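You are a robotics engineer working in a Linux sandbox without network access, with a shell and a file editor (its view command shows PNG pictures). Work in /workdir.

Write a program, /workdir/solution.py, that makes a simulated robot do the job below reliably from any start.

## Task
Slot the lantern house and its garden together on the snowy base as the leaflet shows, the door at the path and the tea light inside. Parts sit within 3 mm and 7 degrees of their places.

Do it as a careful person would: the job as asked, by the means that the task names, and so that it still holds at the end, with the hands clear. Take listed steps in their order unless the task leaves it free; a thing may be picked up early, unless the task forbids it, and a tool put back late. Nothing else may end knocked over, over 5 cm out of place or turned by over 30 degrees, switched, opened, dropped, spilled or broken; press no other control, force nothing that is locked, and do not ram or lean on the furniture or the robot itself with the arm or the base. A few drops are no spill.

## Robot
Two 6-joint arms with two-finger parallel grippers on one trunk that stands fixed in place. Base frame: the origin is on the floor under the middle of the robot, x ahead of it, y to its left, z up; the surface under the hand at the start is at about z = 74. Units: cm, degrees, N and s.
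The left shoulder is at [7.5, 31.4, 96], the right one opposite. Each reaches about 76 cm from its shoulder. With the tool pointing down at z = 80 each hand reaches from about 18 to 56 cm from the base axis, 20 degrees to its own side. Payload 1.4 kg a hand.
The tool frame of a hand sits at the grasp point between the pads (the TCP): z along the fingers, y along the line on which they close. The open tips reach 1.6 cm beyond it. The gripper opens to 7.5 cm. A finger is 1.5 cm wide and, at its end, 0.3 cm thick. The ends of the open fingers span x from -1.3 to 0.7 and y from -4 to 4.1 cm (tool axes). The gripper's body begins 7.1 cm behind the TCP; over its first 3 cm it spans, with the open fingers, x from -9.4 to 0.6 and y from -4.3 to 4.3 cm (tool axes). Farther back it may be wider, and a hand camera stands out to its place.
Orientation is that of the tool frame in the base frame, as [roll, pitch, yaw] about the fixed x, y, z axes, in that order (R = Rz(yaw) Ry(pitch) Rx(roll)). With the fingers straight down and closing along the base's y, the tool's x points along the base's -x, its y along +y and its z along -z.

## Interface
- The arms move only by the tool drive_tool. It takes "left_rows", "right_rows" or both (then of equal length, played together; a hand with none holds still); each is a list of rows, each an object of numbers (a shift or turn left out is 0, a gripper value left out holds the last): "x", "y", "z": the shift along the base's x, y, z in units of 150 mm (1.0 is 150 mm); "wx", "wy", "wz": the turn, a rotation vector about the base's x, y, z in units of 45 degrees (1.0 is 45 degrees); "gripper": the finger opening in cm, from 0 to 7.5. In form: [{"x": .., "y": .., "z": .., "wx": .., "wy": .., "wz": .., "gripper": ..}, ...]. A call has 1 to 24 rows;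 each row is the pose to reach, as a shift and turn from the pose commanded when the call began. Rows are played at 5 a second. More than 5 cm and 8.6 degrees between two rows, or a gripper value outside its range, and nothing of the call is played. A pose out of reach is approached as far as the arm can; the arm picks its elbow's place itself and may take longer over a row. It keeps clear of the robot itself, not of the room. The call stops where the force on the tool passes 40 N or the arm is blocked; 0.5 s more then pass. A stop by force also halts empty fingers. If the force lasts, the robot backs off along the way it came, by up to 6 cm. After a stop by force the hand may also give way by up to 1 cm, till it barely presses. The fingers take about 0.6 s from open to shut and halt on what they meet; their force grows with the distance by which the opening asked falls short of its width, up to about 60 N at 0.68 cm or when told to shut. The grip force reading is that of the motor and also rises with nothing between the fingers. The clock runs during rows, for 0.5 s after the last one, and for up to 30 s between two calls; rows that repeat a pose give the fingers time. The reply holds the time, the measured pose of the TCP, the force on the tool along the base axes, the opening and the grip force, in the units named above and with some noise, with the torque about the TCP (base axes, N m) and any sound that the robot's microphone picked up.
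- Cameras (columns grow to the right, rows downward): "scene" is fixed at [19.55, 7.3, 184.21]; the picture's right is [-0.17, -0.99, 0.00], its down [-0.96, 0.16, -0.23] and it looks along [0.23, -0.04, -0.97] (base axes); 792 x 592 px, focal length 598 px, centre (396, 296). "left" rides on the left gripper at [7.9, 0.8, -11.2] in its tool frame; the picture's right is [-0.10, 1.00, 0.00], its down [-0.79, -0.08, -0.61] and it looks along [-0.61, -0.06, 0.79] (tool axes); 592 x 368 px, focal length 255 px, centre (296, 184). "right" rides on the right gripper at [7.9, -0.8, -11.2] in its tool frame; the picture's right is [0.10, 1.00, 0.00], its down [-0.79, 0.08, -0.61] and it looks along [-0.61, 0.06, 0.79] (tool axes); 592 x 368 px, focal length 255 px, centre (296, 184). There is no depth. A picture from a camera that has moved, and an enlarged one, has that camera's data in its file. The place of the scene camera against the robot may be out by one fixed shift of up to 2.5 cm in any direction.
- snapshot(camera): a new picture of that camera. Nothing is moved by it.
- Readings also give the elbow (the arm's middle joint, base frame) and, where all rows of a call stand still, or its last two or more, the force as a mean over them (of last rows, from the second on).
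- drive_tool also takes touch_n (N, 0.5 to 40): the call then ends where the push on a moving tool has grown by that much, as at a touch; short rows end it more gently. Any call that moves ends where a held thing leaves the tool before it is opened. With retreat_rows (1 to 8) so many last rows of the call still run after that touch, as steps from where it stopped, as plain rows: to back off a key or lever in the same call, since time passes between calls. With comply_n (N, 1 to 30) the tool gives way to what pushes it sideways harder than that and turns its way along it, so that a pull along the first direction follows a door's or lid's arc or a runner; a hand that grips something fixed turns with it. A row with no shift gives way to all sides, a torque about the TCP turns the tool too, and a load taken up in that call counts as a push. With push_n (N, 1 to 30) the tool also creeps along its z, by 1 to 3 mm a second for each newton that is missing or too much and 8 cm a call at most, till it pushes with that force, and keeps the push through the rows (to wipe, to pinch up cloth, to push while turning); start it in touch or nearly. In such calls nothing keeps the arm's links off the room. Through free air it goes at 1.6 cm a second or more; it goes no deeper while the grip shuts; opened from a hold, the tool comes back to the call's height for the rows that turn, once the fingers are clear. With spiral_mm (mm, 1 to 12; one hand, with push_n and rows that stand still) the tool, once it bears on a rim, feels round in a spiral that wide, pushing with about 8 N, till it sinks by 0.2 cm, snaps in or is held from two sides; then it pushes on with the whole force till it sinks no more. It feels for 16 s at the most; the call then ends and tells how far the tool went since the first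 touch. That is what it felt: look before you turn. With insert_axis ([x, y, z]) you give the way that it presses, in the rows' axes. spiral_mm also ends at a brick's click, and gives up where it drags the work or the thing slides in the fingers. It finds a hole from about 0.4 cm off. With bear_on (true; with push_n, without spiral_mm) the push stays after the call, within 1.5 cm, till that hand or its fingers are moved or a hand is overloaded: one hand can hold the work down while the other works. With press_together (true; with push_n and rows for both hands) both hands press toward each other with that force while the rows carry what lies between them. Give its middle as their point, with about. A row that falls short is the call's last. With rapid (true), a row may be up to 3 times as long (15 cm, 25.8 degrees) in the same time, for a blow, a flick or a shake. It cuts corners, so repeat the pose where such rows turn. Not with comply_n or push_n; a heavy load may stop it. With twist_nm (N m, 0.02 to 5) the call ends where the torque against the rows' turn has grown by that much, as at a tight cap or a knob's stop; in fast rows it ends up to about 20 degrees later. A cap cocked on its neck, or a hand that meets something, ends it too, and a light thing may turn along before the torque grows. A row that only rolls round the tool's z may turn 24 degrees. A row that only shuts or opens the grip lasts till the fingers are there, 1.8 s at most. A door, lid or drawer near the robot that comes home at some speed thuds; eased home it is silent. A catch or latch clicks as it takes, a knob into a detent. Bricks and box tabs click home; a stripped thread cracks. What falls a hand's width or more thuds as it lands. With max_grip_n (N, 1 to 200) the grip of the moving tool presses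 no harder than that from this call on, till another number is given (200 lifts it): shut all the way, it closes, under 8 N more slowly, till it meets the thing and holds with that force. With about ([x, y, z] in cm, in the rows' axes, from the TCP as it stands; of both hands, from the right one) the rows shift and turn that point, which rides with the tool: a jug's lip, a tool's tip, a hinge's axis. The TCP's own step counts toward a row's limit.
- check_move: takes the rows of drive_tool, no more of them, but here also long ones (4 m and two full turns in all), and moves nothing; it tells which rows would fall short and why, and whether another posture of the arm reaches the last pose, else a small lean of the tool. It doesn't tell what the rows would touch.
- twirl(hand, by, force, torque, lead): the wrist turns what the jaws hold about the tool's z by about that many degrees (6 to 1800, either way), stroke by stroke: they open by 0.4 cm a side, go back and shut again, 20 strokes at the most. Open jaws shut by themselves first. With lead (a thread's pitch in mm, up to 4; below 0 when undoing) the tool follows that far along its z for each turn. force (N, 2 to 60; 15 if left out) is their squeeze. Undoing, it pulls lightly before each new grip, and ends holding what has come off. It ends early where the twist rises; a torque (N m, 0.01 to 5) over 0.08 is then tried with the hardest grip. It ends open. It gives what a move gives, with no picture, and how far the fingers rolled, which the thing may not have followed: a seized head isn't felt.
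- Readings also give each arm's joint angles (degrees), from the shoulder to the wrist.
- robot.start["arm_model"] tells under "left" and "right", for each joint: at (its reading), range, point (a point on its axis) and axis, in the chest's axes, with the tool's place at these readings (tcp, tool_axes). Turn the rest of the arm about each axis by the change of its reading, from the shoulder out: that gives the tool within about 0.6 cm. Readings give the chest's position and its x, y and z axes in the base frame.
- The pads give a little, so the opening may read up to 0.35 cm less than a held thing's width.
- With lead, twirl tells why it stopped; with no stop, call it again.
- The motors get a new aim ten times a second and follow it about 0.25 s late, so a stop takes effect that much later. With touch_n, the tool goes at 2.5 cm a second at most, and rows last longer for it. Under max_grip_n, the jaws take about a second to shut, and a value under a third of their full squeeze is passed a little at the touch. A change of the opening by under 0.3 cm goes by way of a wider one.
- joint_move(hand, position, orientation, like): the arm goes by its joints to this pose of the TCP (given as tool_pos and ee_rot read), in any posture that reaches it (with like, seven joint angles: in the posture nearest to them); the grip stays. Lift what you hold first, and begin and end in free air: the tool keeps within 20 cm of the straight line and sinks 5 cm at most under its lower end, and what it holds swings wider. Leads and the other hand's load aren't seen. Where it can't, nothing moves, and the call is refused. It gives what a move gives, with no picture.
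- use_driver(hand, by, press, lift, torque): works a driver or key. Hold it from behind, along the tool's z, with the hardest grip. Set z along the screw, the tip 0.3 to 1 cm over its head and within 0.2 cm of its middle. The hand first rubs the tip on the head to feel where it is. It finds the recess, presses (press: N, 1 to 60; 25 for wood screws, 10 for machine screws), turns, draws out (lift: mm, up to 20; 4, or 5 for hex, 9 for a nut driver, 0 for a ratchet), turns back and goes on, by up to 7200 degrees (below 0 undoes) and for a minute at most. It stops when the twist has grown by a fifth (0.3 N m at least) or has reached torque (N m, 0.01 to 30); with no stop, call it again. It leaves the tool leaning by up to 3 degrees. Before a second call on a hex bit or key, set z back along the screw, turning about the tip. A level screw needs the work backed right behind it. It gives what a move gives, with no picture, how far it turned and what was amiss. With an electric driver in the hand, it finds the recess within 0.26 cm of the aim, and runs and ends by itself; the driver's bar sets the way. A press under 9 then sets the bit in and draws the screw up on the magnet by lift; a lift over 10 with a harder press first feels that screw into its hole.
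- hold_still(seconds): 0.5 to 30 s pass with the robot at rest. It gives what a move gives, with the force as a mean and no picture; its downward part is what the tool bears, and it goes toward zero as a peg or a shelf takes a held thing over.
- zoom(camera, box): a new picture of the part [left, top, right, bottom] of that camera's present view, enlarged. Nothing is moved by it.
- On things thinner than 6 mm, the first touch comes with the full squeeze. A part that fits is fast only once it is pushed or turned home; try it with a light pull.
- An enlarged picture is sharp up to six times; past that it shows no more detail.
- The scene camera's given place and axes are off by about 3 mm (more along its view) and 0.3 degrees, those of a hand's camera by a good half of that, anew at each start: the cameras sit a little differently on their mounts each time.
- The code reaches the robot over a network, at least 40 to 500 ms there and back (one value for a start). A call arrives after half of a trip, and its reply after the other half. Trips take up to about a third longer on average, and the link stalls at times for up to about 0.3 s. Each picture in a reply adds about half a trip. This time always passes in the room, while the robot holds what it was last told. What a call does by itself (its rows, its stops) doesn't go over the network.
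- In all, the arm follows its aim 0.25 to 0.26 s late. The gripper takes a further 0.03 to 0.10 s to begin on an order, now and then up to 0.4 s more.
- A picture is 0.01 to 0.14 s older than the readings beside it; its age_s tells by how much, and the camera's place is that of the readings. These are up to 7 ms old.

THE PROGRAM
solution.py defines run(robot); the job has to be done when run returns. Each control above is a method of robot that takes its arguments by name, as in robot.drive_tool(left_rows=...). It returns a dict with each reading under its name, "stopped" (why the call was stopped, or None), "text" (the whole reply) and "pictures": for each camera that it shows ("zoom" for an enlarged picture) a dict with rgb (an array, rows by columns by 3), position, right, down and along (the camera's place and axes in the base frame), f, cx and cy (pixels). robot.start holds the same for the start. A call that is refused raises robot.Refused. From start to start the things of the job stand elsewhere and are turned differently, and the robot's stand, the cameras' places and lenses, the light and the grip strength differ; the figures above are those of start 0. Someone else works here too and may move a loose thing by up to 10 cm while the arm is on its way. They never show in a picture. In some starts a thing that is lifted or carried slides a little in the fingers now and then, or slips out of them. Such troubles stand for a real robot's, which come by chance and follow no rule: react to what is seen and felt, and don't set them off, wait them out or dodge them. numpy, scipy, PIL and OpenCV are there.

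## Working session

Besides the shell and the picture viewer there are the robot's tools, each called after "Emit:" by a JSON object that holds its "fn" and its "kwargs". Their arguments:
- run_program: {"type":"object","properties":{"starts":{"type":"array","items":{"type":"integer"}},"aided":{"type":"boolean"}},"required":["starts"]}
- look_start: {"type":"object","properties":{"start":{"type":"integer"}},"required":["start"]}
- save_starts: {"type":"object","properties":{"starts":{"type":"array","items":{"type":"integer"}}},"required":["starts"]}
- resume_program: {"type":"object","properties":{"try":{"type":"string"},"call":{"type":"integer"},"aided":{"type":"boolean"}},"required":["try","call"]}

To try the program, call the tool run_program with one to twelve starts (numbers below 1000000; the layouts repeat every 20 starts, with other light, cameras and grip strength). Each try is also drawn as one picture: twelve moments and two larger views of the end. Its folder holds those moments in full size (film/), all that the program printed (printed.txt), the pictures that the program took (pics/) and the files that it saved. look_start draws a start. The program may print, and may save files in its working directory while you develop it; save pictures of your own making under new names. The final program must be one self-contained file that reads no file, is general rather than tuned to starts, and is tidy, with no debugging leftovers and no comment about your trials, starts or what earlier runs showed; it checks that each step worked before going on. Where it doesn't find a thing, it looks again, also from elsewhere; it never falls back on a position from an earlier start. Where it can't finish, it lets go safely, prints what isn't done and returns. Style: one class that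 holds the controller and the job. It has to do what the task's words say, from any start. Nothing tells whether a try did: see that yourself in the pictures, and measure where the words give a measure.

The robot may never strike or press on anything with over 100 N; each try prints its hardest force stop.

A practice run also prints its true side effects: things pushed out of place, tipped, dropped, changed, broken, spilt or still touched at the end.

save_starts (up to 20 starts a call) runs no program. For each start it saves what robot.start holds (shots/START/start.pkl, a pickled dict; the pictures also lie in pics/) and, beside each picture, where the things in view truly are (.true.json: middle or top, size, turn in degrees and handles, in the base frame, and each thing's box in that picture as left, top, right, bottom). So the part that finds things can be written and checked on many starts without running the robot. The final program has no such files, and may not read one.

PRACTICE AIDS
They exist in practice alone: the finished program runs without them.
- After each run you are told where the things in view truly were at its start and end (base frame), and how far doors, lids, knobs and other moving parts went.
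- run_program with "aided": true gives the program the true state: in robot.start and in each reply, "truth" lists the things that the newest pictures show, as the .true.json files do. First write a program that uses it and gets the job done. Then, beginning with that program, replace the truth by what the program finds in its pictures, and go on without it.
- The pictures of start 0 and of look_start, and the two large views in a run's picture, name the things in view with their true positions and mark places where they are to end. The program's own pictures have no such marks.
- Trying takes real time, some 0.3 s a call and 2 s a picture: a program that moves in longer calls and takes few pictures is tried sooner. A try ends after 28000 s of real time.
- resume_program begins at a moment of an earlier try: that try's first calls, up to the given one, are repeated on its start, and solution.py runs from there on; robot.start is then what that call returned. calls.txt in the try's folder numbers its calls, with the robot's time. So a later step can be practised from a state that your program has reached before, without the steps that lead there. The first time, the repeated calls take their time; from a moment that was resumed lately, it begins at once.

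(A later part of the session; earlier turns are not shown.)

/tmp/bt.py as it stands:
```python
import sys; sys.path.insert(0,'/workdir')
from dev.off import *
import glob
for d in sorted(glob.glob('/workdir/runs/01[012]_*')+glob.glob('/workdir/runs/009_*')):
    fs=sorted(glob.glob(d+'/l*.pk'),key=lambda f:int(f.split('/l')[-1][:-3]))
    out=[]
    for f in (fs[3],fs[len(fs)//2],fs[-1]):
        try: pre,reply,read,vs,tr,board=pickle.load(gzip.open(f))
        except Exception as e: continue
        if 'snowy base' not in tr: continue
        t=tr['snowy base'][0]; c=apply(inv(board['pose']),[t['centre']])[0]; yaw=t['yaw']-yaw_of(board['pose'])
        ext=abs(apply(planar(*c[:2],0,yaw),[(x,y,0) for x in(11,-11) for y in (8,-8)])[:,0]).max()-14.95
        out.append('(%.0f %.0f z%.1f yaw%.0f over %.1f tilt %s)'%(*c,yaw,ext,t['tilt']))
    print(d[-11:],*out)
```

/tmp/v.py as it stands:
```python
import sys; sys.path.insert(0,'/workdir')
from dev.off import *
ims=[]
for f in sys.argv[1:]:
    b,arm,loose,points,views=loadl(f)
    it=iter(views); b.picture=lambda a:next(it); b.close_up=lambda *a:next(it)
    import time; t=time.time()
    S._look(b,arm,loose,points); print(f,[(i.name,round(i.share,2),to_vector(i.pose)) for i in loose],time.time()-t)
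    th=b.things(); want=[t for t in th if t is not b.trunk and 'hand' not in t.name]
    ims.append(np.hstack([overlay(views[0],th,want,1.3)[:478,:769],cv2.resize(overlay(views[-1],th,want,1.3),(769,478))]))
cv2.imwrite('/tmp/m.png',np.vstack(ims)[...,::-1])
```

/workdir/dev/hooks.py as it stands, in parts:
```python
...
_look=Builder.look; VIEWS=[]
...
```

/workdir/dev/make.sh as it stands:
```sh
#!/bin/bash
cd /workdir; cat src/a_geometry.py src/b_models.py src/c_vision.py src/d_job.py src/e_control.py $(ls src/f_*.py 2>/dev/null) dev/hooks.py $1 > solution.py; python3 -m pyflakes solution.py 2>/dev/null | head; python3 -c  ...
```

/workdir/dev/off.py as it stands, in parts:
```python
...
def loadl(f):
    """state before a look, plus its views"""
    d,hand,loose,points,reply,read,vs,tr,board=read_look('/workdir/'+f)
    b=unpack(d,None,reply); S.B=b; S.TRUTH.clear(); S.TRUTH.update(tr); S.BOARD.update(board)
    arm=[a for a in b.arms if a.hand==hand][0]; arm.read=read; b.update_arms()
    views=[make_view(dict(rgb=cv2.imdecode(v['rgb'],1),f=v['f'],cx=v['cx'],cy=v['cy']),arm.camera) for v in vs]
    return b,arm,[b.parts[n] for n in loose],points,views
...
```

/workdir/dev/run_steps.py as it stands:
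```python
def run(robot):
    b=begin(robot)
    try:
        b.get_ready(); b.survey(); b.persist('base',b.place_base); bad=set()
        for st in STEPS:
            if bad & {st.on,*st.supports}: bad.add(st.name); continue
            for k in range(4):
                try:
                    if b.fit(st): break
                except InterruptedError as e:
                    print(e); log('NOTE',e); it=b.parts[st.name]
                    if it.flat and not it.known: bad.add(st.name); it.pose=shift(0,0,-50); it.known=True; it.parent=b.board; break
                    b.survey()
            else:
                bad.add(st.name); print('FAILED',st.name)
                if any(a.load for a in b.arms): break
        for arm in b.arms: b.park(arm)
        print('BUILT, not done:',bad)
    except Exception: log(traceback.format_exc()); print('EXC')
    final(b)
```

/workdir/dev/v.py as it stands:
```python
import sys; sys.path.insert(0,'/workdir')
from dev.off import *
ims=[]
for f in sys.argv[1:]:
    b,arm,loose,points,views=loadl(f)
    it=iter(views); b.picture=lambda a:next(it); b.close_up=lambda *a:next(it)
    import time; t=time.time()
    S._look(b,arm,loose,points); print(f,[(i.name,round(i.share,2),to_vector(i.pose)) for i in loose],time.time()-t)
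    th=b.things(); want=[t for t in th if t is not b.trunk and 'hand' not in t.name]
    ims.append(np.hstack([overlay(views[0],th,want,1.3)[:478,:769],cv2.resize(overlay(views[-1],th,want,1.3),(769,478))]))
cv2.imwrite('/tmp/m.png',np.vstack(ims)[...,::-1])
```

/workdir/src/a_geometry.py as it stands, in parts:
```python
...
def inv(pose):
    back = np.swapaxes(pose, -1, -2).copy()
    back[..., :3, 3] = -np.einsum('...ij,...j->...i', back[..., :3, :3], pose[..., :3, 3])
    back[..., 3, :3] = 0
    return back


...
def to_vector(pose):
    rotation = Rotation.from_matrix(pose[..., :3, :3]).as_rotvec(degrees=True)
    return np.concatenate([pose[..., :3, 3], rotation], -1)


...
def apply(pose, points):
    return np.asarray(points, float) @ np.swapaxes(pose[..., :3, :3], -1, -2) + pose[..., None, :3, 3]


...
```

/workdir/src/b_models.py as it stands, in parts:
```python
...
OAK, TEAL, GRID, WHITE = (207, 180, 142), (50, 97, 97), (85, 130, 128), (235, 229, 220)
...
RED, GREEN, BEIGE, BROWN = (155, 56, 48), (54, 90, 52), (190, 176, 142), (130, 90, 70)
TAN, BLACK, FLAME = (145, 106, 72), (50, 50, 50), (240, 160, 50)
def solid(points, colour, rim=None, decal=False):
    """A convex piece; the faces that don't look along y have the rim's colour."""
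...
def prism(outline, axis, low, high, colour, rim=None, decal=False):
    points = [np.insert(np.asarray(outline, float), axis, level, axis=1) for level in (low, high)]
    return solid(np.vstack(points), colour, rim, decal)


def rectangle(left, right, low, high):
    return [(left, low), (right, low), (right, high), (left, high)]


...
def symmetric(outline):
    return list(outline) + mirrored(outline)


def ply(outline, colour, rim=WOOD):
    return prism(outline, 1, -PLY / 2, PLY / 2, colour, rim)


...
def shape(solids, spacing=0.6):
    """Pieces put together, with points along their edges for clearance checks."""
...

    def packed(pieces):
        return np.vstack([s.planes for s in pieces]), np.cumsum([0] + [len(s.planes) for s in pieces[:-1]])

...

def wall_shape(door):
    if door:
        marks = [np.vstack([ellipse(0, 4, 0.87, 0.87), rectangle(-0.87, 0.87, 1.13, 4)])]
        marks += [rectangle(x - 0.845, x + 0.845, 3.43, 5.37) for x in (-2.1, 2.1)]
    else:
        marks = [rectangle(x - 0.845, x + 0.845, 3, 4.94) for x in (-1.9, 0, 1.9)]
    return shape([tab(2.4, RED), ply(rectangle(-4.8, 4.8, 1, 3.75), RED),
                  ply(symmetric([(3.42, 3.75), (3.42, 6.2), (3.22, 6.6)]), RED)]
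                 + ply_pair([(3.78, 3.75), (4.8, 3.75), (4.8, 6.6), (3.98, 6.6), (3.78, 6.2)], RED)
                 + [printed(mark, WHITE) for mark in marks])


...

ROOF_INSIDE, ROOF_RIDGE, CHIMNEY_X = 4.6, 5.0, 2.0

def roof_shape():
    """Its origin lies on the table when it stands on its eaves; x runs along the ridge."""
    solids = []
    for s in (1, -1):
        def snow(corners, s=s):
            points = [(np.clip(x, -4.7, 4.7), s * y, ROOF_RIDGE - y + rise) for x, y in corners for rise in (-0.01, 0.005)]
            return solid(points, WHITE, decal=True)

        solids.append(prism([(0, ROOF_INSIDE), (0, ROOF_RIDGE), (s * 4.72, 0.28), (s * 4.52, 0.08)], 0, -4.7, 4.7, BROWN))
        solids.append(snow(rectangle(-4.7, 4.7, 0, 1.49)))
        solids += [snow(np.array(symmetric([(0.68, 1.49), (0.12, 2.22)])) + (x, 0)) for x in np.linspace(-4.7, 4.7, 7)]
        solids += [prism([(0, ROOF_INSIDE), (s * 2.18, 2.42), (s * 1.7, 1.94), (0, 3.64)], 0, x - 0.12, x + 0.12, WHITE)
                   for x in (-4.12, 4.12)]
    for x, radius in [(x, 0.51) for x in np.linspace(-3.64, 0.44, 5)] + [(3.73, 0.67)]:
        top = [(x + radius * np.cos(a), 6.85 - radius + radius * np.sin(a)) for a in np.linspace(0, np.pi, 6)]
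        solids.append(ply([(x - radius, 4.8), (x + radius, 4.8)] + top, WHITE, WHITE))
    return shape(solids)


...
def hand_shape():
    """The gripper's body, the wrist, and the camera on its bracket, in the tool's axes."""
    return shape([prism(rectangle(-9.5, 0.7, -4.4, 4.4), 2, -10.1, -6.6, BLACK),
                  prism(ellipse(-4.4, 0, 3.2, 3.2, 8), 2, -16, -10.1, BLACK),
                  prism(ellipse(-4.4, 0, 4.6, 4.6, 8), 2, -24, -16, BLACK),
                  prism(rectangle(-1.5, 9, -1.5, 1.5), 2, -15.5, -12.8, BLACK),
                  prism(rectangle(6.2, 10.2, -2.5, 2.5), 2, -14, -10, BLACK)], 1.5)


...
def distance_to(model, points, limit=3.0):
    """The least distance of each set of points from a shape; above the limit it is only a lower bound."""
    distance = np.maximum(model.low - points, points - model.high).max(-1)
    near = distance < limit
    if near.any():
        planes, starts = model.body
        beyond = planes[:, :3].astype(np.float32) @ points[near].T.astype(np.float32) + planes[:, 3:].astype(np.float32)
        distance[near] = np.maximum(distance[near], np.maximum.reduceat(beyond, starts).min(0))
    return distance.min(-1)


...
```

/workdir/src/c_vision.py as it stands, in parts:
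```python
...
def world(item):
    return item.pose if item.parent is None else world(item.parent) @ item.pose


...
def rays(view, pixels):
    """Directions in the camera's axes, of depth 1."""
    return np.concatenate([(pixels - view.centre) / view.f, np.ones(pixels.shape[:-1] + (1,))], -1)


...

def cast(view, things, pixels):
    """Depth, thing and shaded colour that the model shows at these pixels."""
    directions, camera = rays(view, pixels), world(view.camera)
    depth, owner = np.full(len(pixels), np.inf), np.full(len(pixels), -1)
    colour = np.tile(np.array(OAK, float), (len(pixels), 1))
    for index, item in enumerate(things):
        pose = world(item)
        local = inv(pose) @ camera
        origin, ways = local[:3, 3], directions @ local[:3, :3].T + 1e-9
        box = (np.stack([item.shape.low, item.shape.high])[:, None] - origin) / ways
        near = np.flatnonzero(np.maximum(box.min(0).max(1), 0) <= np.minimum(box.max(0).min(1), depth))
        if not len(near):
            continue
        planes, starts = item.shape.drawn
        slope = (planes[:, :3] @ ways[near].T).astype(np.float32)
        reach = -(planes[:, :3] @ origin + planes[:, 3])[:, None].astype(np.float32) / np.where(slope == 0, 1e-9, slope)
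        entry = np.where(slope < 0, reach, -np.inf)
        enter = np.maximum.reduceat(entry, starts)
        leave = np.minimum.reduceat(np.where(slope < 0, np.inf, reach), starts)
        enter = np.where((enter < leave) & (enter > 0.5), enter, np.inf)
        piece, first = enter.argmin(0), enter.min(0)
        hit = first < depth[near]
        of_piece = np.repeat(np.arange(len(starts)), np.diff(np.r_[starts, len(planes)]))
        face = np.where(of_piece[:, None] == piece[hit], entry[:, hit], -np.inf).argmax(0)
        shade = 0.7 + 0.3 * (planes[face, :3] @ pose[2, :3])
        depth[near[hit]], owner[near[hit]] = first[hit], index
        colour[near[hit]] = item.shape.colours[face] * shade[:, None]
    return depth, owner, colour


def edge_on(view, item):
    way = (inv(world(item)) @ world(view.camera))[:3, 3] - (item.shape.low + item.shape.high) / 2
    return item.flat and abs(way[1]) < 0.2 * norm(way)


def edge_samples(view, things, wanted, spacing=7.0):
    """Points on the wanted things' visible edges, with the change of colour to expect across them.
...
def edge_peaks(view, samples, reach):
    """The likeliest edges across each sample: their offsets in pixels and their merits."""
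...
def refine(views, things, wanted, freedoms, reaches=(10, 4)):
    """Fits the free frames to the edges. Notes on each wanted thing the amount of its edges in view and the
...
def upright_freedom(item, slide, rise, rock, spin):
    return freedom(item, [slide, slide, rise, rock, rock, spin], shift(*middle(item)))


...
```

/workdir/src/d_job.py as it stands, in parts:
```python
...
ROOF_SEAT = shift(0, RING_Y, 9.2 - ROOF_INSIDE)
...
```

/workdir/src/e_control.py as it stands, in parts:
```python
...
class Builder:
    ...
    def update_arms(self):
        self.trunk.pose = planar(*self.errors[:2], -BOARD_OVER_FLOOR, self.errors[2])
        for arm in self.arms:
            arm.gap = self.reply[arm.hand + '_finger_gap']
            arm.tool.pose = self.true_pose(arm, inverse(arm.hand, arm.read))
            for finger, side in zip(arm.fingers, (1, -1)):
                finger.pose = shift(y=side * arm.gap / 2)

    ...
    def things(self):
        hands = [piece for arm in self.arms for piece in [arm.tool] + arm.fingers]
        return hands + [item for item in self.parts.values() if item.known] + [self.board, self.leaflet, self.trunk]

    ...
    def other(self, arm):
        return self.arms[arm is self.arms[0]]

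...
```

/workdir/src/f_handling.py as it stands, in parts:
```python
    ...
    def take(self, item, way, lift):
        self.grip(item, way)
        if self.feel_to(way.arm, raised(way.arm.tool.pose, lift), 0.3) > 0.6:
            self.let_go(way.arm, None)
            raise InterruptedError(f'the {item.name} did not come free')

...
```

```bash
cd /workdir; export OMP_NUM_THREADS=1; sed -i 's/    out=\[\]/    out=[]\n    if len(fs)<5: continue/' /tmp/bt.py; python3 /tmp/bt.py
```

```text
011_start10 (-4 0 z1.3 yaw18 over 2.3 tilt 0) (-4 0 z1.3 yaw18 over 2.3 tilt 0) (-4 0 z1.3 yaw18 over 2.3 tilt 0)
/011_start7 (6 1 z1.3 yaw96 over 0.4 tilt 0) (-4 -0 z1.3 yaw90 over -2.6 tilt 0) (-4 -0 z1.3 yaw90 over -2.6 tilt 0)
/011_start8 (-1 0 z1.3 yaw-90 over -5.9 tilt 0) (-1 0 z1.3 yaw-90 over -5.9 tilt 0) (-1 0 z1.3 yaw-90 over -5.9 tilt 0)
012_start20 (6 1 z1.3 yaw-102 over 1.5 tilt 0) (-7 0 z1.3 yaw72 over 3.0 tilt 0) (-7 0 z1.3 yaw72 over 3.0 tilt 0)
012_start21 (3 -3 z1.3 yaw178 over -1.1 tilt 0) (-6 -2 z1.3 yaw151 over 5.0 tilt 0) (-6 -2 z1.3 yaw151 over 5.0 tilt 0)
012_start23 (-0 3 z1.3 yaw-5 over -3.1 tilt 0) (-0 3 z1.3 yaw-5 over -3.1 tilt 0) (-0 3 z1.3 yaw-5 over -3.1 tilt 0)
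012_start24 (-4 2 z1.3 yaw95 over -1.7 tilt 0) (-7 -1 z1.3 yaw119 over 4.3 tilt 0) (-7 -1 z1.3 yaw119 over 4.3 tilt 0)
012_start25 (1 -1 z1.3 yaw-19 over -0.8 tilt 0) (1 -1 z1.3 yaw-18 over -0.9 tilt 0) (-0 -1 z1.3 yaw-10 over -2.4 tilt 0)
012_start26 (-2 2 z1.3 yaw4 over -1.5 tilt 0) (-2 2 z1.3 yaw4 over -1.5 tilt 0) (-6 -1 z1.3 yaw110 over 2.5 tilt 0)
012_start29 (9 1 z1.3 yaw87 over 2.2 tilt 0) (9 1 z1.3 yaw87 over 2.2 tilt 0) (-8 -1 z1.3 yaw118 over 5.8 tilt 0)
012_start31 (-8 -3 z1.2 yaw-172 over 4.7 tilt 1) (-8 -3 z1.2 yaw-172 over 4.7 tilt 1) (-8 -3 z1.2 yaw-172 over 4.7 tilt 1)
012_start32 (-3 -5 z1.3 yaw177 over -0.5 tilt 0) (-3 -5 z1.3 yaw177 over -0.5 tilt 0) (-3 -5 z1.3 yaw177 over -0.5 tilt 0)
012_start34 (6 -0 z1.3 yaw115 over 3.1 tilt 0) (-9 0 z1.3 yaw120 over 6.3 tilt 0) (-9 0 z1.3 yaw120 over 6.3 tilt 0)
012_start37 (-1 -3 z1.3 yaw91 over -5.6 tilt 0) (-7 -1 z1.3 yaw102 over 1.7 tilt 0) (-7 -1 z1.3 yaw102 over 1.7 tilt 0)
012_start38 (-1 0 z1.3 yaw-90 over -5.9 tilt 0) (-2 -1 z1.3 yaw-105 over -2.4 tilt 0) (-11 -0 z1.2 yaw149 over 9.5 tilt 1)
```

```bash
cd /workdir; for d in runs/008_* runs/009_* runs/01[012]_*; do grep -q 'slipped\|left the tool' $d/log.txt 2>/dev/null && { echo == $d; grep -E 'STEP|left the tool|thud' $d/log.txt | grep -B1 -E 'left the tool|thud' | grep -v '^--' | grep -v slide | cut -c6-130 | sed 's/  */ /g' | head -6; }; done 2>/dev/null | grep -v "^$" | head -60
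```

```text
== runs/010_start10
c336 STEP second tabbed half left 0.6 [ 0. 0. 5.7 0. -0. 180. ]
c363 ! stopped in row 4 (left hand): the held thing left the tool; the commanded pose is now the measured one ['stopped in
== runs/011_start8
c224 STEP first gable base left 0.7 [ 0. 0. 7. 0. -10. 0.]
c241 ! stopped in row 3 (left hand): the held thing left the tool
== runs/012_start20
c47 ! stopped in row 5 (left hand): the held thing left the tool
c78 ! stopped in row 8 (left hand): the held thing left the tool
c111 ! stopped in row 20 (left hand): the held thing left the tool
== runs/012_start21
c82 ! stopped in row 5 (right hand): the held thing left the tool
== runs/012_start23
c42 STEP tea light base left 2.1 [ 0.14 0. 0.85 0. -20. 0. ]
c62 ! heard: thud
== runs/012_start24
c53 ! stopped in row 4 (left hand): the held thing left the tool
== runs/012_start25
c53 ! stopped in row 7 (left hand): the held thing left the tool
c81 ! stopped in row 10 (left hand): the held thing left the tool
c115 ! stopped in row 10 (left hand): the held thing left the tool
c152 ! stopped in row 10 (left hand): the held thing left the tool
c180 ! stopped in row 12 (left hand): the held thing left the tool
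c211 ! stopped in row 11 (left hand): the held thing left the tool
== runs/012_start32
c355 STEP roof base right 0.7 [ -0.3 0. 5.4 15.69 -0. 179.32]
c371 ! heard: thud | stopped in row 8 (right hand): the held thing left the tool
== runs/012_start38
c34 STEP chimney board right 0.5 [ 0. 0. 2.3 0. -0. 0. ]
c75 ! heard: thud
c96 ! stopped in row 11 (left hand): the held thing left the tool
c141 ! stopped in row 11 (left hand): the held thing left the tool
c188 ! stopped in row 12 (left hand): the held thing left the tool
c236 ! stopped in row 11 (left hand): the held thing left the tool
```

```bash
cd /workdir; f(){ awk -v a=$2 -v b=$3 '{n=substr($2,2)+0} n>=a && n<=b' $1/log.txt | cut -c6-170 | sed 's/  */ /g' | grep -v 'look '; awk -v a=$2 -v b=$3 '$1>=a && $1<=b {printf "%s:%s%s ",$1,$2,substr($4,1,1)} END {print ""}' $1/calls.txt; }; f runs/011_start8 230 246;  f runs/012_start23 52 70; f runs/012_start32 362 377; f runs/010_start10 350 366
```

```text
c230 first gable 0.57/206 [0. 0. 0. 0. 0. 0.] err [0. 0. 0.] yaw 0.0/0.0 tilt 0.0/0
c234 first gable 0.55/206 [0. 0. 0. 0. 0. 0.] err [0. 0. 0.] yaw 0.0/0.0 tilt 0.0/0
c241 ! stopped in row 3 (left hand): the held thing left the tool
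c241 NOTE the first gable slipped out of the fingers
c244 base 0.95/91 [ 0.08 -0.12 -0. 0. -0. 0.04] err [-0.1 0.06 0.27] yaw -89.9/-90.0 tilt 0.0/0
c244 roof 0.84/21 [-0.05 -0.06 -0.02 0.12 0.28 0.48] err [-0.13 0.27 0.36] yaw -175.2/-175.0 tilt 5.6/6
c245 recognise first gable [-23.75 -30.75] 0.28/197 err [-15.27 -7.43 -5.6 ] yaw 0.4/0.0 tilt 90.1/0 3.3s
c246 recognise first gable [ 0.75 36.25] 0.00/82 err [10.06 53.57 -2.58] yaw -27.7/0.0 tilt 86.7/76 2.8s
230:349.7z 231:351.9d 232:353.0d 233:353.1s 234:354.0z 235:357.3d 236:357.5s 237:358.4z 238:361.2d 239:363.3d 240:364.6d 241:365.7d 242:367.3d 243:369.8d 244:370.0s 245:371.1z 246:374.1z 
c54 tea light 0.60/204 [-0.01 -0. 0.01 -0.02 -0.01 -0.46] err [ 0.04 0. -0.1 ] yaw 2.0/92.1 tilt 19.9/21
c57 tea light 0.57/175 [ 0.04 -0. 0.02 0.09 -0.39 -0.04] err [ 0.07 0. -0.1 ] yaw 2.0/92.1 tilt 19.5/21
c62 ! heard: thud
c62 NOTE the tea light slipped out of the fingers
c66 base 0.75/175 [ 0.02 0.02 0. -0. -0. 0.08] err [-0.01 -0.01 0.08] yaw -4.8/-4.9 tilt 0.0/0
c66 roof 0.85/57 [-0.06 -0.12 -0.04 -0.16 0.62 0.34] err [-0.03 0.22 0.2 ] yaw 158.1/158.1 tilt 5.7/6
c67 recognise tea light [31.75 47.25] 0.62/22 err [31.37 44.01 -3.09] yaw 4.7/117.1 tilt 50.1/12 0.3s
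c68 recognise tea light [1.25 3.25] 0.66/21 err [ 1.03 -0.87 -2.57] yaw 5.7/117.1 tilt 6.3/12 0.2s
c69 recognise tea light [ -4.75 -21.25] 0.00/1 err [ -5.89 -26.35 -2.63] yaw 2.9/117.1 tilt 11.4/12 0.6s
52:84.3d 53:84.4s 54:84.8z 55:88.6d 56:88.7s 57:89.0z 58:92.1d 59:94.1d 60:95.5d 61:97.9d 62:98.7d 63:99.9d 64:100.7d 65:103.3d 66:103.4s 67:104.1z 68:104.5z 69:104.8z 70:107.7d 
c364 roof 0.89/442 [-0.03 -0. -0.07 0.02 0.27 0.01] err [-0. -0.1 0.28] yaw -89.9/-90.1 tilt 0.7/0
c367 roof 0.90/495 [ 0.04 0.01 0.01 -0.07 -0.19 0.02] err [ 0.01 -0.13 0.29] yaw -89.9/-90.1 tilt 0.9/0
c371 ! heard: thud | stopped in row 8 (right hand): the held thing left the tool
c371 NOTE the roof slipped out of the fingers
c374 base 0.96/95 [-0.03 -0.23 0. 0. 0. 0.32] err [-0.18 0.09 0.37] yaw 176.6/176.9 tilt 0.0/0
c374 chimney 0.95/17 [ 0.01 -0. -0.01 0.17 0.2 0.18] err [ 0.09 0.03 -0.17] yaw -1.2/178.9 tilt 88.0/88
c375 recognise roof [-6.75 -9.25] 0.00/0 err [-9.38 10.9 0.2 ] yaw 28.1/-104.1 tilt 13.5/0 5.2s
c376 recognise roof [-12.25 -30.75] 0.08/382 err [-19.73 -10.56 -0.08] yaw -164.1/-104.1 tilt 11.2/0 4.9s
362:648.5d 363:648.9s 364:650.0z 365:653.2d 366:653.6s 367:654.7z 368:658.3d 369:660.6d 370:662.1d 371:664.5d 372:669.1d 373:672.0d 374:672.4s 375:673.6z 376:677.4z 377:683.3d 
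c352 reg left True [-0. 0.02 0.01 0.04 -0.05 -0.07] sp 0.07 0.17 board 0.94/1156 all 0.84 0.8s
c352 second tabbed half 0.64/317 [-0. 0.13 -0. 0.71 0.03 -2.84] err [ 0.18 -0.02 -0. ] yaw -99.2/-89.9 tilt 2.4/0
c356 reg left True [ 0.03 -0.05 0.01 0.07 -0. 0.04] sp 0.12 0.26 board 0.93/1262 all 0.81 0.7s
c356 second tabbed half 0.54/322 [-0. 0.16 -0. 0.95 0.03 -3.55] err [ 0.28 -0.03 -0. ] yaw -102.7/-89.9 tilt 3.3/0
c360 reg left True [-0.18 0.24 1.53 -0.26 0.91 -0.54] sp 0.10 0.23 board 0.95/1223 all 0.82 0.7s
c360 second tabbed half 0.56/250 [ 0.02 -0.08 -0.01 0.95 0.21 -0.4 ] err [-0.11 0.05 -1.32] yaw -96.1/-91.9 tilt 2.0/1
c363 ! stopped in row 4 (left hand): the held thing left the tool; the commanded pose is now the measured one ['stopped in row 4 (left hand): the held thing left 
c366 reg left False [ 0. 0. -0. 0. 0. 0.] sp 0.14 0.32 board 0.11/1239 all 0.08 3.9s
c366 second tabbed half 0.04/173 [-0. 0. 0. -0. 0. 0.] err [ 2.44 -4.73 7.14] yaw -161.6/-131.9 tilt 0.4/90
c366 base 0.02/198 [ 0. 0. -0. -0. -0. -0.] err [ 1.84 19.16 0.15] yaw 18.2/-2.9 tilt 0.0/0
c366 hover [ 0.01 -0.05 0.64 -0.09 0.42 0.19]
350:509.4d 351:509.6s 352:509.8z 353:512.6d 354:514.9d 355:515.0s 356:515.3z 357:518.6d 358:520.3d 359:520.5s 360:520.7z 361:523.6d 362:526.2d 363:527.9d 364:529.5d 365:529.7s 366:529.9z 
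```

```bash
cd /workdir; export OMP_NUM_THREADS=1; for n in 'first gable' 'door wall' 'window wall' 'roof'; do awk -v s="STEP $n" 'index($0,s){f=1} f&&/hover/{print $2; exit}' runs/012_start31/log.txt; done; awk '/STEP roof/{f=1} f&&/released/{print $2; exit}' runs/012_start24/log.txt
cat > dev/raw.py <<'E'
import sys; sys.path.insert(0,'/workdir')
from dev.off import *
ims=[]
for f in sys.argv[2:]:
    b,arm,loose,points,views=loadl(f); ims.append(cv2.resize(views[-1].rgb.astype(np.uint8),(740,460),interpolation=cv2.INTER_CUBIC))
c=int(sys.argv[1]); ims+=[ims[0]*0]*(-len(ims)%c)
cv2.imwrite('/tmp/m.png',np.vstack([np.hstack(ims[i:i+c]) for i in range(0,len(ims),c)])[...,::-1])
E
python3 dev/raw.py 2 $(for n in 'first gable' 'door wall' 'window wall'; do awk -v s="STEP $n" 'index($0,s){f=1} f&&/hover/{print "runs/012_start31/l" substr($2,2) ".pk"; exit}' runs/012_start31/log.txt; done) runs/012_start24/l574.pk
```

```text
c197
c103
c154
c295
c574
```

View /tmp/m.png

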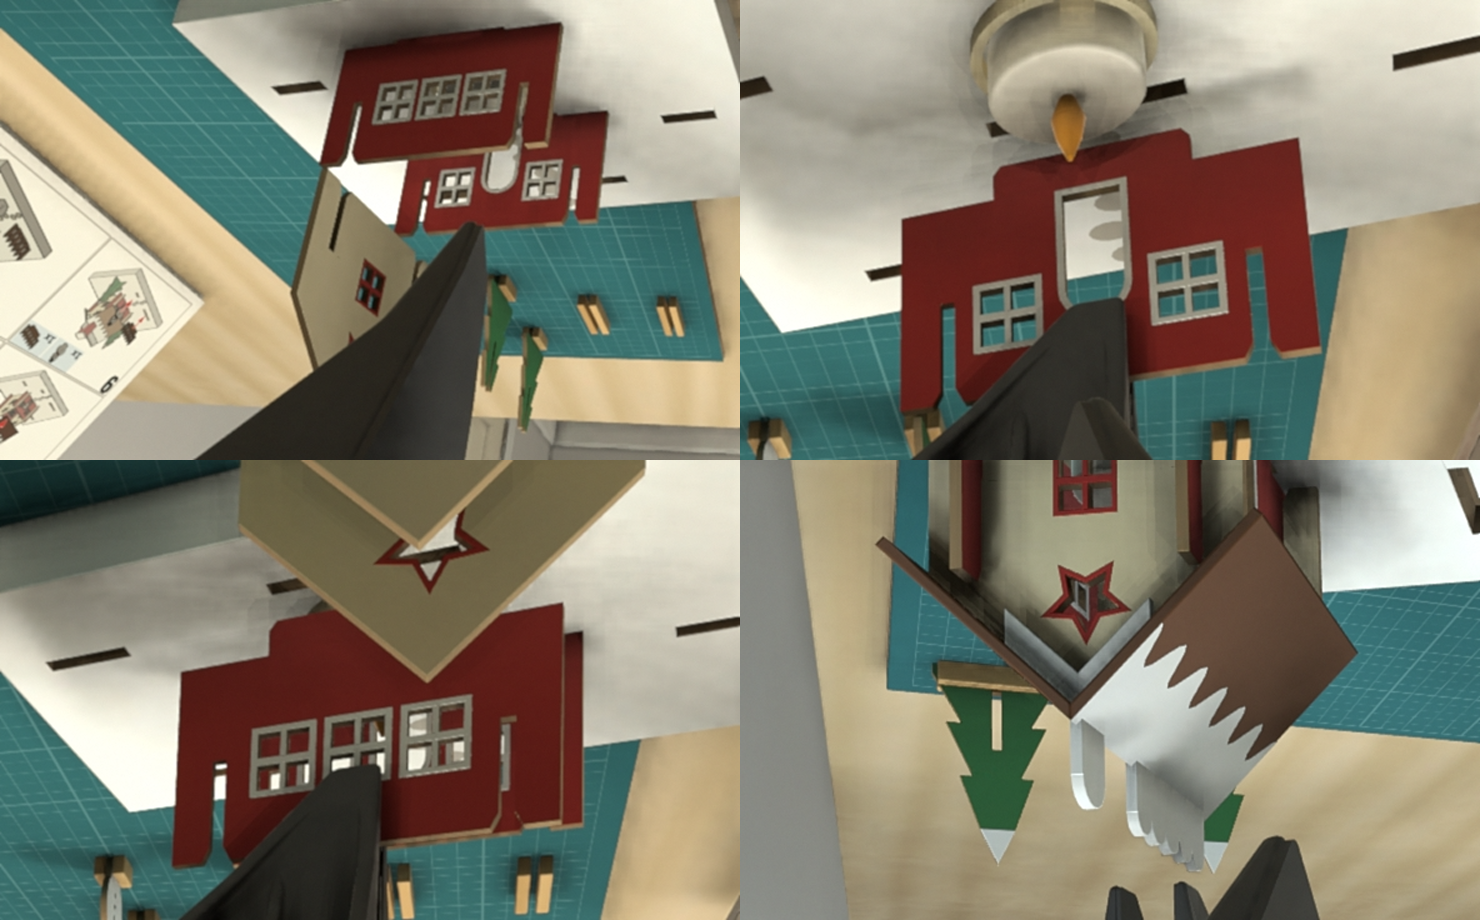

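```bash
cd /workdir; export OMP_NUM_THREADS=1; cat > dev/prof.py <<'E'
import sys; sys.path.insert(0,'/workdir')
from dev.off import *
import glob,cProfile,pstats,time
fs=sorted(glob.glob('/workdir/runs/012_start31/l*.pk'))[5::12]
jobs=[loadl(f[9:]) for f in fs]
def go():
    for b,arm,loose,points,views in jobs:
        it=iter(views); b.picture=lambda a:next(it); b.close_up=lambda *a:next(it); S._look(b,arm,loose,points)
p=cProfile.Profile(); p.runcall(go); print(len(jobs)); pstats.Stats(p).sort_stats('tottime').print_stats(16)
E
python3 dev/prof.py | grep -v '^$' | cut -c1-140 | tail -21; tail -1 runs/012_start31/log.txt; tail -1 runs/012_start31/calls.txt; grep -c ' look ' runs/012_start31/log.txt; nproc
```

```text
14
         1151078 function calls (1120456 primitive calls) in 20.890 seconds
   Ordered by: internal time
   List reduced from 247 to 16 due to restriction <16>
   ncalls  tottime  percall  cumtime  percall filename:lineno(function)
      168    5.338    0.032   13.151    0.078 /workdir/solution.py:461(cast)
     2868    3.659    0.001    3.659    0.001 {method 'reduceat' of 'numpy.ufunc' objects}
    32486    2.463    0.000    2.463    0.000 {method 'reduce' of 'numpy.ufunc' objects}
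       84    1.199    0.014   16.303    0.194 /workdir/solution.py:496(edge_samples)
     2106    0.546    0.000    0.546    0.000 {method 'argmax' of 'numpy.ndarray' objects}
       28    0.493    0.018   20.544    0.734 /workdir/solution.py:609(refine)
    11430    0.351    0.000    0.351    0.000 {method 'astype' of 'numpy.ndarray' objects}
      168    0.343    0.002    0.343    0.002 {method 'argsort' of 'numpy.ndarray' objects}
    10188    0.311    0.000    0.639    0.000 /workdir/solution.py:23(inv)
     2016    0.303    0.000    0.843    0.000 /workdir/solution.py:60(to_vector)
     5858    0.302    0.000    0.339    0.000 /workdir/solution.py:69(apply)
      672    0.291    0.000    1.529    0.002 /workdir/solution.py:594(linearised)
     4466    0.284    0.000    0.284    0.000 /workdir/solution.py:440(to_pixels)
      252    0.259    0.001    0.259    0.001 {remap}
    10860    0.201    0.000    0.201    0.000 {built-in method numpy._core._multiarray_umath.c_einsum}
1995 c690   released [ 0.07  0.01  0.01  1.92  0.62 -0.11] 0.77
693 902.9 s drive_tool
170
1
```

```bash
cd /workdir; export OMP_NUM_THREADS=1; rm -rf src_v2; cp -r src src_v2; python3 - <<'E'
s=open('src/b_models.py').read()
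old=s[s.index("    def packed(pieces):"):s.index("def wall_shape")]
new='''    def padded(arrays):
        return np.array([np.resize(each, (max(map(len, arrays)), each.shape[1])) for each in arrays], float)

    corners = np.vstack([s.points for s in solids])
    return Record(edges=edges, skin=skin, corners=corners[ConvexHull(corners).vertices], low=corners.min(0), high=corners.max(0),
                  points=padded([s.points for s in solids]), planes=padded([s.planes for s in solids]),
                  colours=padded([s.colours for s in solids]), body=np.vstack([s.planes for s in bodies]),
                  starts=np.cumsum([0] + [len(s.planes) for s in bodies[:-1]]))


'''
s=s.replace(old,new)
s=s.replace("""        planes, starts = model.body
        beyond = planes[:, :3].astype(np.float32) @ points[near].T.astype(np.float32) + planes[:, 3:].astype(np.float32)
        distance[near] = np.maximum(distance[near], np.maximum.reduceat(beyond, starts).min(0))
""","""        beyond = model.body.astype(np.float32) @ np.c_[points[near], np.ones(near.sum())].T.astype(np.float32)
        distance[near] = np.maximum(distance[near], np.min([piece.max(0) for piece in np.split(beyond, model.starts[1:])], 0))
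""")
s=s.replace("prism(rectangle(6.2, 10.2, -2.5, 2.5), 2, -14, -10, BLACK)","prism(rectangle(6.2, 11.2, -2.5, 2.5), 2, -14, -10, BLACK)")
open('src/b_models.py','w').write(s)
s=open('src/c_vision.py').read()
old=s[s.index("def cast("):s.index("def edge_on")]
new='''def cast(view, things, pixels):
    """Depth, thing and shaded colour that the model shows at these pixels."""
    (x, y, _), camera = rays(view, pixels).T.astype(np.float32, order='C'), inv(world(view.camera))
    depth, owner = np.full(len(pixels), np.inf, np.float32), np.full(len(pixels), -1)
    colour = np.tile(np.array(OAK, float), (len(pixels), 1))

    def within(low, high, some):
        return (x[some] > low[0]) & (x[some] < high[0]) & (y[some] > low[1]) & (y[some] < high[1]) & (depth[some] > low[2])

    for index, item in enumerate(things):
        model, pose = item.shape, camera @ world(item)
        seen = apply(pose, model.points).T.astype(np.float32)
        seen[:2] /= np.maximum(seen[2], 0.1)
        low, high = seen.min(1), seen.max(1)
        low[:2, low[2] < 0.5], high[:2, low[2] < 0.5], low[2, high[2] < 0.5] = -np.inf, np.inf, np.inf
        near = np.flatnonzero(within(low.min(1), high.max(1), slice(None)))
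        if not len(near):
            continue
        piece, ray = np.nonzero(within(low[..., None], high[..., None], near))
        (a, b, c, d), ray = (model.planes @ inv(pose)).T.astype(np.float32).take(piece, 2), near[ray]
        slope = a * x[ray] + b * y[ray] + c
        reach = -d / np.where(slope == 0, 1e-9, slope)
        entry = np.where(slope < 0, reach, -np.inf)
        enter, leave = entry.max(0), np.where(slope < 0, np.inf, reach).min(0)
        hit = np.flatnonzero((enter > 0.5) & (enter < np.minimum(leave, depth[ray])))
        hit = hit[np.argsort(-enter[hit])]
        piece, face, ray = piece[hit], entry[:, hit].argmax(0), ray[hit]
        shade = 0.7 + 0.3 * model.planes[..., :3] @ world(item)[2, :3]
        depth[ray], owner[ray], colour[ray] = enter[hit], index, (model.colours * shade[..., None])[piece, face]
    return depth, owner, colour


'''
s=s.replace(old,new)
open('src/c_vision.py','w').write(s)
E
dev/make.sh dev/run_steps.py; python3 dev/prof.py | grep -v '^$' | cut -c1-140 | tail -21 | head -14; python3 dev/v.py runs/012_start24/l572.pk runs/012_start24/l574.pk
```

```text
14
         1133678 function calls (1102264 primitive calls) in 12.463 seconds
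   Ordered by: internal time
   List reduced from 245 to 16 due to restriction <16>
   ncalls  tottime  percall  cumtime  percall filename:lineno(function)
      168    2.500    0.015    5.419    0.032 /workdir/solution.py:461(cast)
     2019    1.197    0.001    1.197    0.001 {method 'take' of 'numpy.ndarray' objects}
       84    1.062    0.013    8.285    0.099 /workdir/solution.py:498(edge_samples)
    35090    0.666    0.000    0.666    0.000 {method 'reduce' of 'numpy.ufunc' objects}
       28    0.437    0.016   12.136    0.433 /workdir/solution.py:611(refine)
     2187    0.428    0.000    0.428    0.000 {method 'argsort' of 'numpy.ndarray' objects}
     9722    0.406    0.000    0.472    0.000 /workdir/solution.py:69(apply)
     5883    0.342    0.000    0.342    0.000 /workdir/solution.py:467(within)
runs/012_start24/l572.pk [('base', np.float64(1.0), array([ -6.95,  -0.51,   2.2 ,  -0.  ,  -0.  , 119.05])), ('first gable', np.float64(0.0), array([ -3.63,   2.49,   0.02,  -0.55,   0.53, -89.56])), ('second gable', np.float64(0.85), array([  3.63,   2.51,  -0.06,   0.53,  -0.4 , -89.27])), ('roof', np.float64(0.87), array([ 0.28,  2.51,  4.76,  0.01, -0.96,  0.31]))] 0.8691926002502441
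runs/012_start24/l574.pk [('roof', np.float64(0.85), array([ 0.64,  2.28,  4.74, -0.05, -0.37,  0.34]))] 0.5282669067382812
```

View /tmp/m.png

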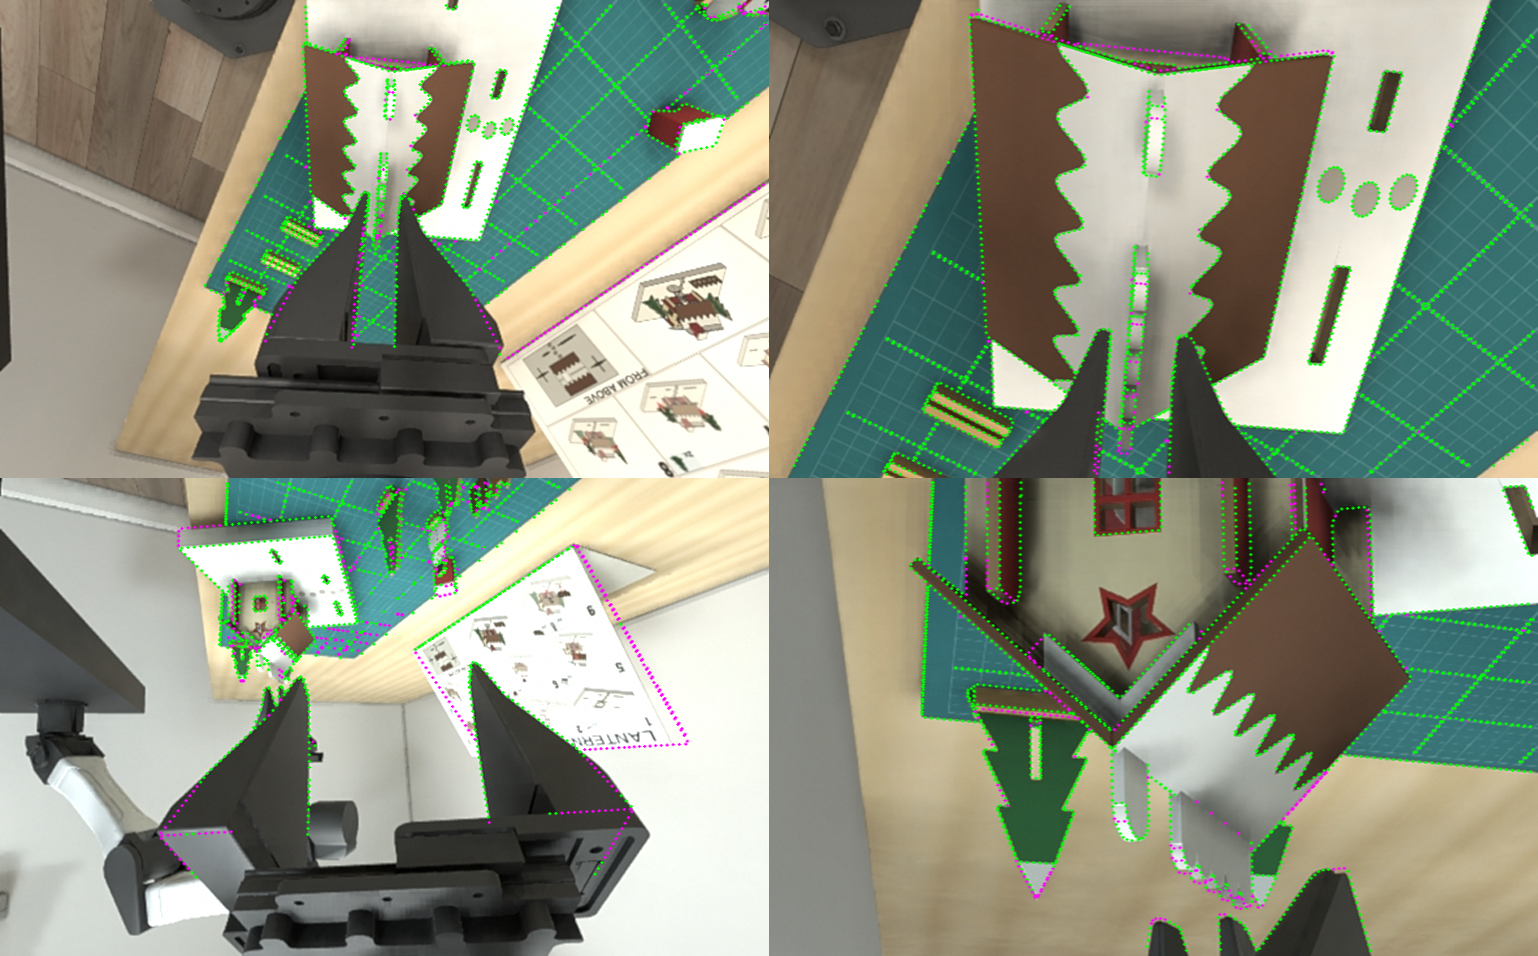

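```bash
cd /workdir; export OMP_NUM_THREADS=1; cat > dev/troof2.py <<'E'
import sys; sys.path.insert(0,'/workdir')
from dev.off import *
def roof(p):
    half,eave,ridge,thick,s1,s2,top,inner=p; solids=[]
    for s in (1,-1):
        def snow(corners,s=s): return solid([(np.clip(x,-half,half),s*y,ridge-y+r) for x,y in corners for r in (-.01,.005)],WHITE,decal=True)
        solids.append(prism([(0,ridge-2*thick),(0,ridge),(s*eave,ridge-eave),(s*(eave-thick),ridge-eave-thick)],0,-half,half,BROWN))
        solids.append(snow(rectangle(-half,half,0,s1)))
        solids+=[snow(np.array(symmetric([(0.68,s1),(0.12,s2)]))+(x,0)) for x in np.linspace(-half,half,7)]
        solids+=[prism([(0,4.6),(s*2.18,2.42),(s*1.7,1.94),(0,3.64)],0,x-.12,x+.12,WHITE) for x in (-inner,inner)]
    for x,radius in [(x,0.51) for x in np.linspace(-3.64,0.44,5)]+[(3.73,0.67)]:
        t=[(x+radius*np.cos(a),top-radius+radius*np.sin(a)) for a in np.linspace(0,np.pi,6)]
        solids.append(ply([(x-radius,4.8),(x+radius,4.8)]+t,WHITE,WHITE))
    return shape(solids)
jobs=[]
for d,n in (('24',574),('34',399),('21',487),('24',627)):
    b,arm,loose,points,v1=loadl('runs/012_start%s/l%03d.pk'%(d,n-2)); b.base.pose[2,3]=2.2
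    it=iter(v1); b.picture=lambda a:next(it); b.close_up=lambda *a:next(it); S._look(b,arm,loose,points)
    b2,arm2,_,points,v2=loadl('runs/012_start%s/l%03d.pk'%(d,n)); w=b.other(arm); w.read=arm2.read; b.update_arms()
    for v in v2: v.camera=w.camera
    it=iter(v2); S._look(b,w,[b.parts['roof']],points)
    jobs.append((b,[v1[1],v2[1]]))
def score(p,show=False):
    m=roof(p); tot=0
    for b,views in jobs:
        r=b.parts['roof']; r.shape=m
        refine(views,b.things(),[r],[upright_freedom(r,.2,.1,1.5,2)],(8,3))
        for v in views:
            s=edge_samples(v,b.things(),[r]); off,mer=edge_peaks(v,s,4); tot+=(s.weight*(mer/(1+off**2)).max(1)).sum()/s.weight.sum()
        if show: print(to_vector(inv(ROOF_SEAT)@r.pose),r.share)
    return tot/len(jobs)/2
p=np.array([4.7,4.72,5.0,0.2,1.49,2.22,6.85,4.12]); best=score(p,True); print(best)
for stepsize in (0.05,0.05,0.025):
    for k in (0,1,3,4,5,6,7):
        for sg in (1,-1):
            moved=False
            while True:
                q=p.copy(); q[k]+=sg*stepsize; sc=score(q)
                if sc<=best+0.001: break
                p,best,moved=q,sc,True
            if moved: break
    print(p,best,flush=True)
score(p,True)
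E
python3 dev/troof2.py
```

```text
[ 0.24 -0.02  0.05  0.48  0.27  0.02] 0.5776432058755747
[ 0.14 -0.08  0.03  0.77  0.2  -0.15] 0.5596055379216706
[-0.04 -0.09  0.04  1.06  0.07 -0.36] 0.5815085920931048
[-0.53  0.28  0.18  0.08  0.53 -0.14] 0.4590483153444427
0.299066050720379
[4.75 4.82 5.   0.2  1.54 2.27 6.75 4.12] 0.4174071420573374
[4.7  4.82 5.   0.2  1.54 2.27 6.75 4.12] 0.4583514459687724
[4.7  4.79 5.   0.23 1.54 2.27 6.75 4.12] 0.468507271476655
[ 0.16 -0.    0.01  0.    0.02  0.2 ] 0.8900878759850248
[ 0.14 -0.07  0.03  0.06 -0.01 -0.15] 0.7990243995768622
[-0.1  -0.04  0.02  0.11 -0.04 -0.  ] 0.8805877084332102
[-0.13 -0.04  0.01  0.01  0.01  0.38] 0.8750394689462576
```

```bash
cd /workdir; export OMP_NUM_THREADS=1; python3 - <<'E'
s=open('src/b_models.py').read()
s=s.replace("(s * 4.72, 0.28), (s * 4.52, 0.08)]","(s * 4.8, 0.21), (s * 4.59, 0)]").replace("rectangle(-4.7, 4.7, 0, 1.49)","rectangle(-4.7, 4.7, 0, 1.54)").replace("[(0.68, 1.49), (0.12, 2.22)]","[(0.68, 1.54), (0.12, 2.27)]").replace("6.85 - radius","6.78 - radius")
s=s.replace("ROOF_INSIDE, ROOF_RIDGE, CHIMNEY_X = 4.6, 5.0, 2.0","ROOF_INSIDE, ROOF_RIDGE, CHIMNEY_X = 4.59, 5.01, 2.0")
open('src/b_models.py','w').write(s)
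E
dev/make.sh dev/run_steps.py; ls runs/011_start8/ | grep -A6 l244; grep -E 'recognise first' runs/011_start8/log.txt | cut -c6-130 | sed 's/  */ /g' | head -12; awk '/STEP snowman/{f=1} f&&/hover|released/{print $2}' runs/012_start31/log.txt runs/012_start24/log.txt | head -5;  awk '/STEP snowman/{f=1} f&&/hover/{print $2; exit}' runs/012_start24/log.txt; awk '/STEP snowman/{f=1} f&&/hover/{print $2; exit}' runs/012_start32/log.txt
```

```text
l244.pk
l250.pk
l256.pk
l260.pk
l263.pk
l266.pk
l269.pk
c245 recognise first gable [-23.75 -30.75] 0.28/197 err [-15.27 -7.43 -5.6 ] yaw 0.4/0.0 tilt 90.1/0 3.3s
c246 recognise first gable [ 0.75 36.25] 0.00/82 err [10.06 53.57 -2.58] yaw -27.7/0.0 tilt 86.7/76 2.8s
c247 recognise first gable [-21.75 9.25] 0.00/48 err [-14.35 23.54 -3.15] yaw 44.9/0.0 tilt 86.9/76 3.1s
c251 recognise first gable [-20.75 -20.75] 0.10/231 err [-14.2 1.15 -5.5 ] yaw 44.7/0.0 tilt 89.6/0 3.8s
c252 recognise first gable [-14.75 35.25] 0.01/60 err [-11.1 49.77 -2.77] yaw 106.1/0.0 tilt 91.7/76 2.7s
c253 recognise first gable [ -5.25 -46.25] 0.04/220 err [ 4.35 -22.82 -5.17] yaw 6.1/0.0 tilt 90.3/0 3.7s
c257 recognise first gable [ -8.75 -14.25] 0.77/261 err [ 0.08 -0.1 0.01] yaw 179.9/0.0 tilt 76.6/76 3.5s
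c627
c630
c633
c636
c639
c1002
c1024
```

```bash
cd /workdir; export OMP_NUM_THREADS=1; python3 dev/raw.py 2 runs/012_start31/l627.pk runs/012_start24/l1002.pk runs/012_start32/l1024.pk runs/011_start8/l256.pk; python3 - <<'E'
import sys; sys.path.insert(0,'/workdir')
from dev.off import *
for f in 'runs/012_start31/l627.pk runs/012_start24/l1002.pk runs/012_start32/l1024.pk'.split():
    b,arm,loose,points,views=loadl(f); print(arm.hand,apply(inv(world(b.parts['snowman'])),[world(arm.camera)[:3,3]]))
E
```

```text
right [[11.14 38.98 25.2 ]]
right [[-46.47  28.01  22.16]]
right [[ 6.72 31.53 25.09]]
```

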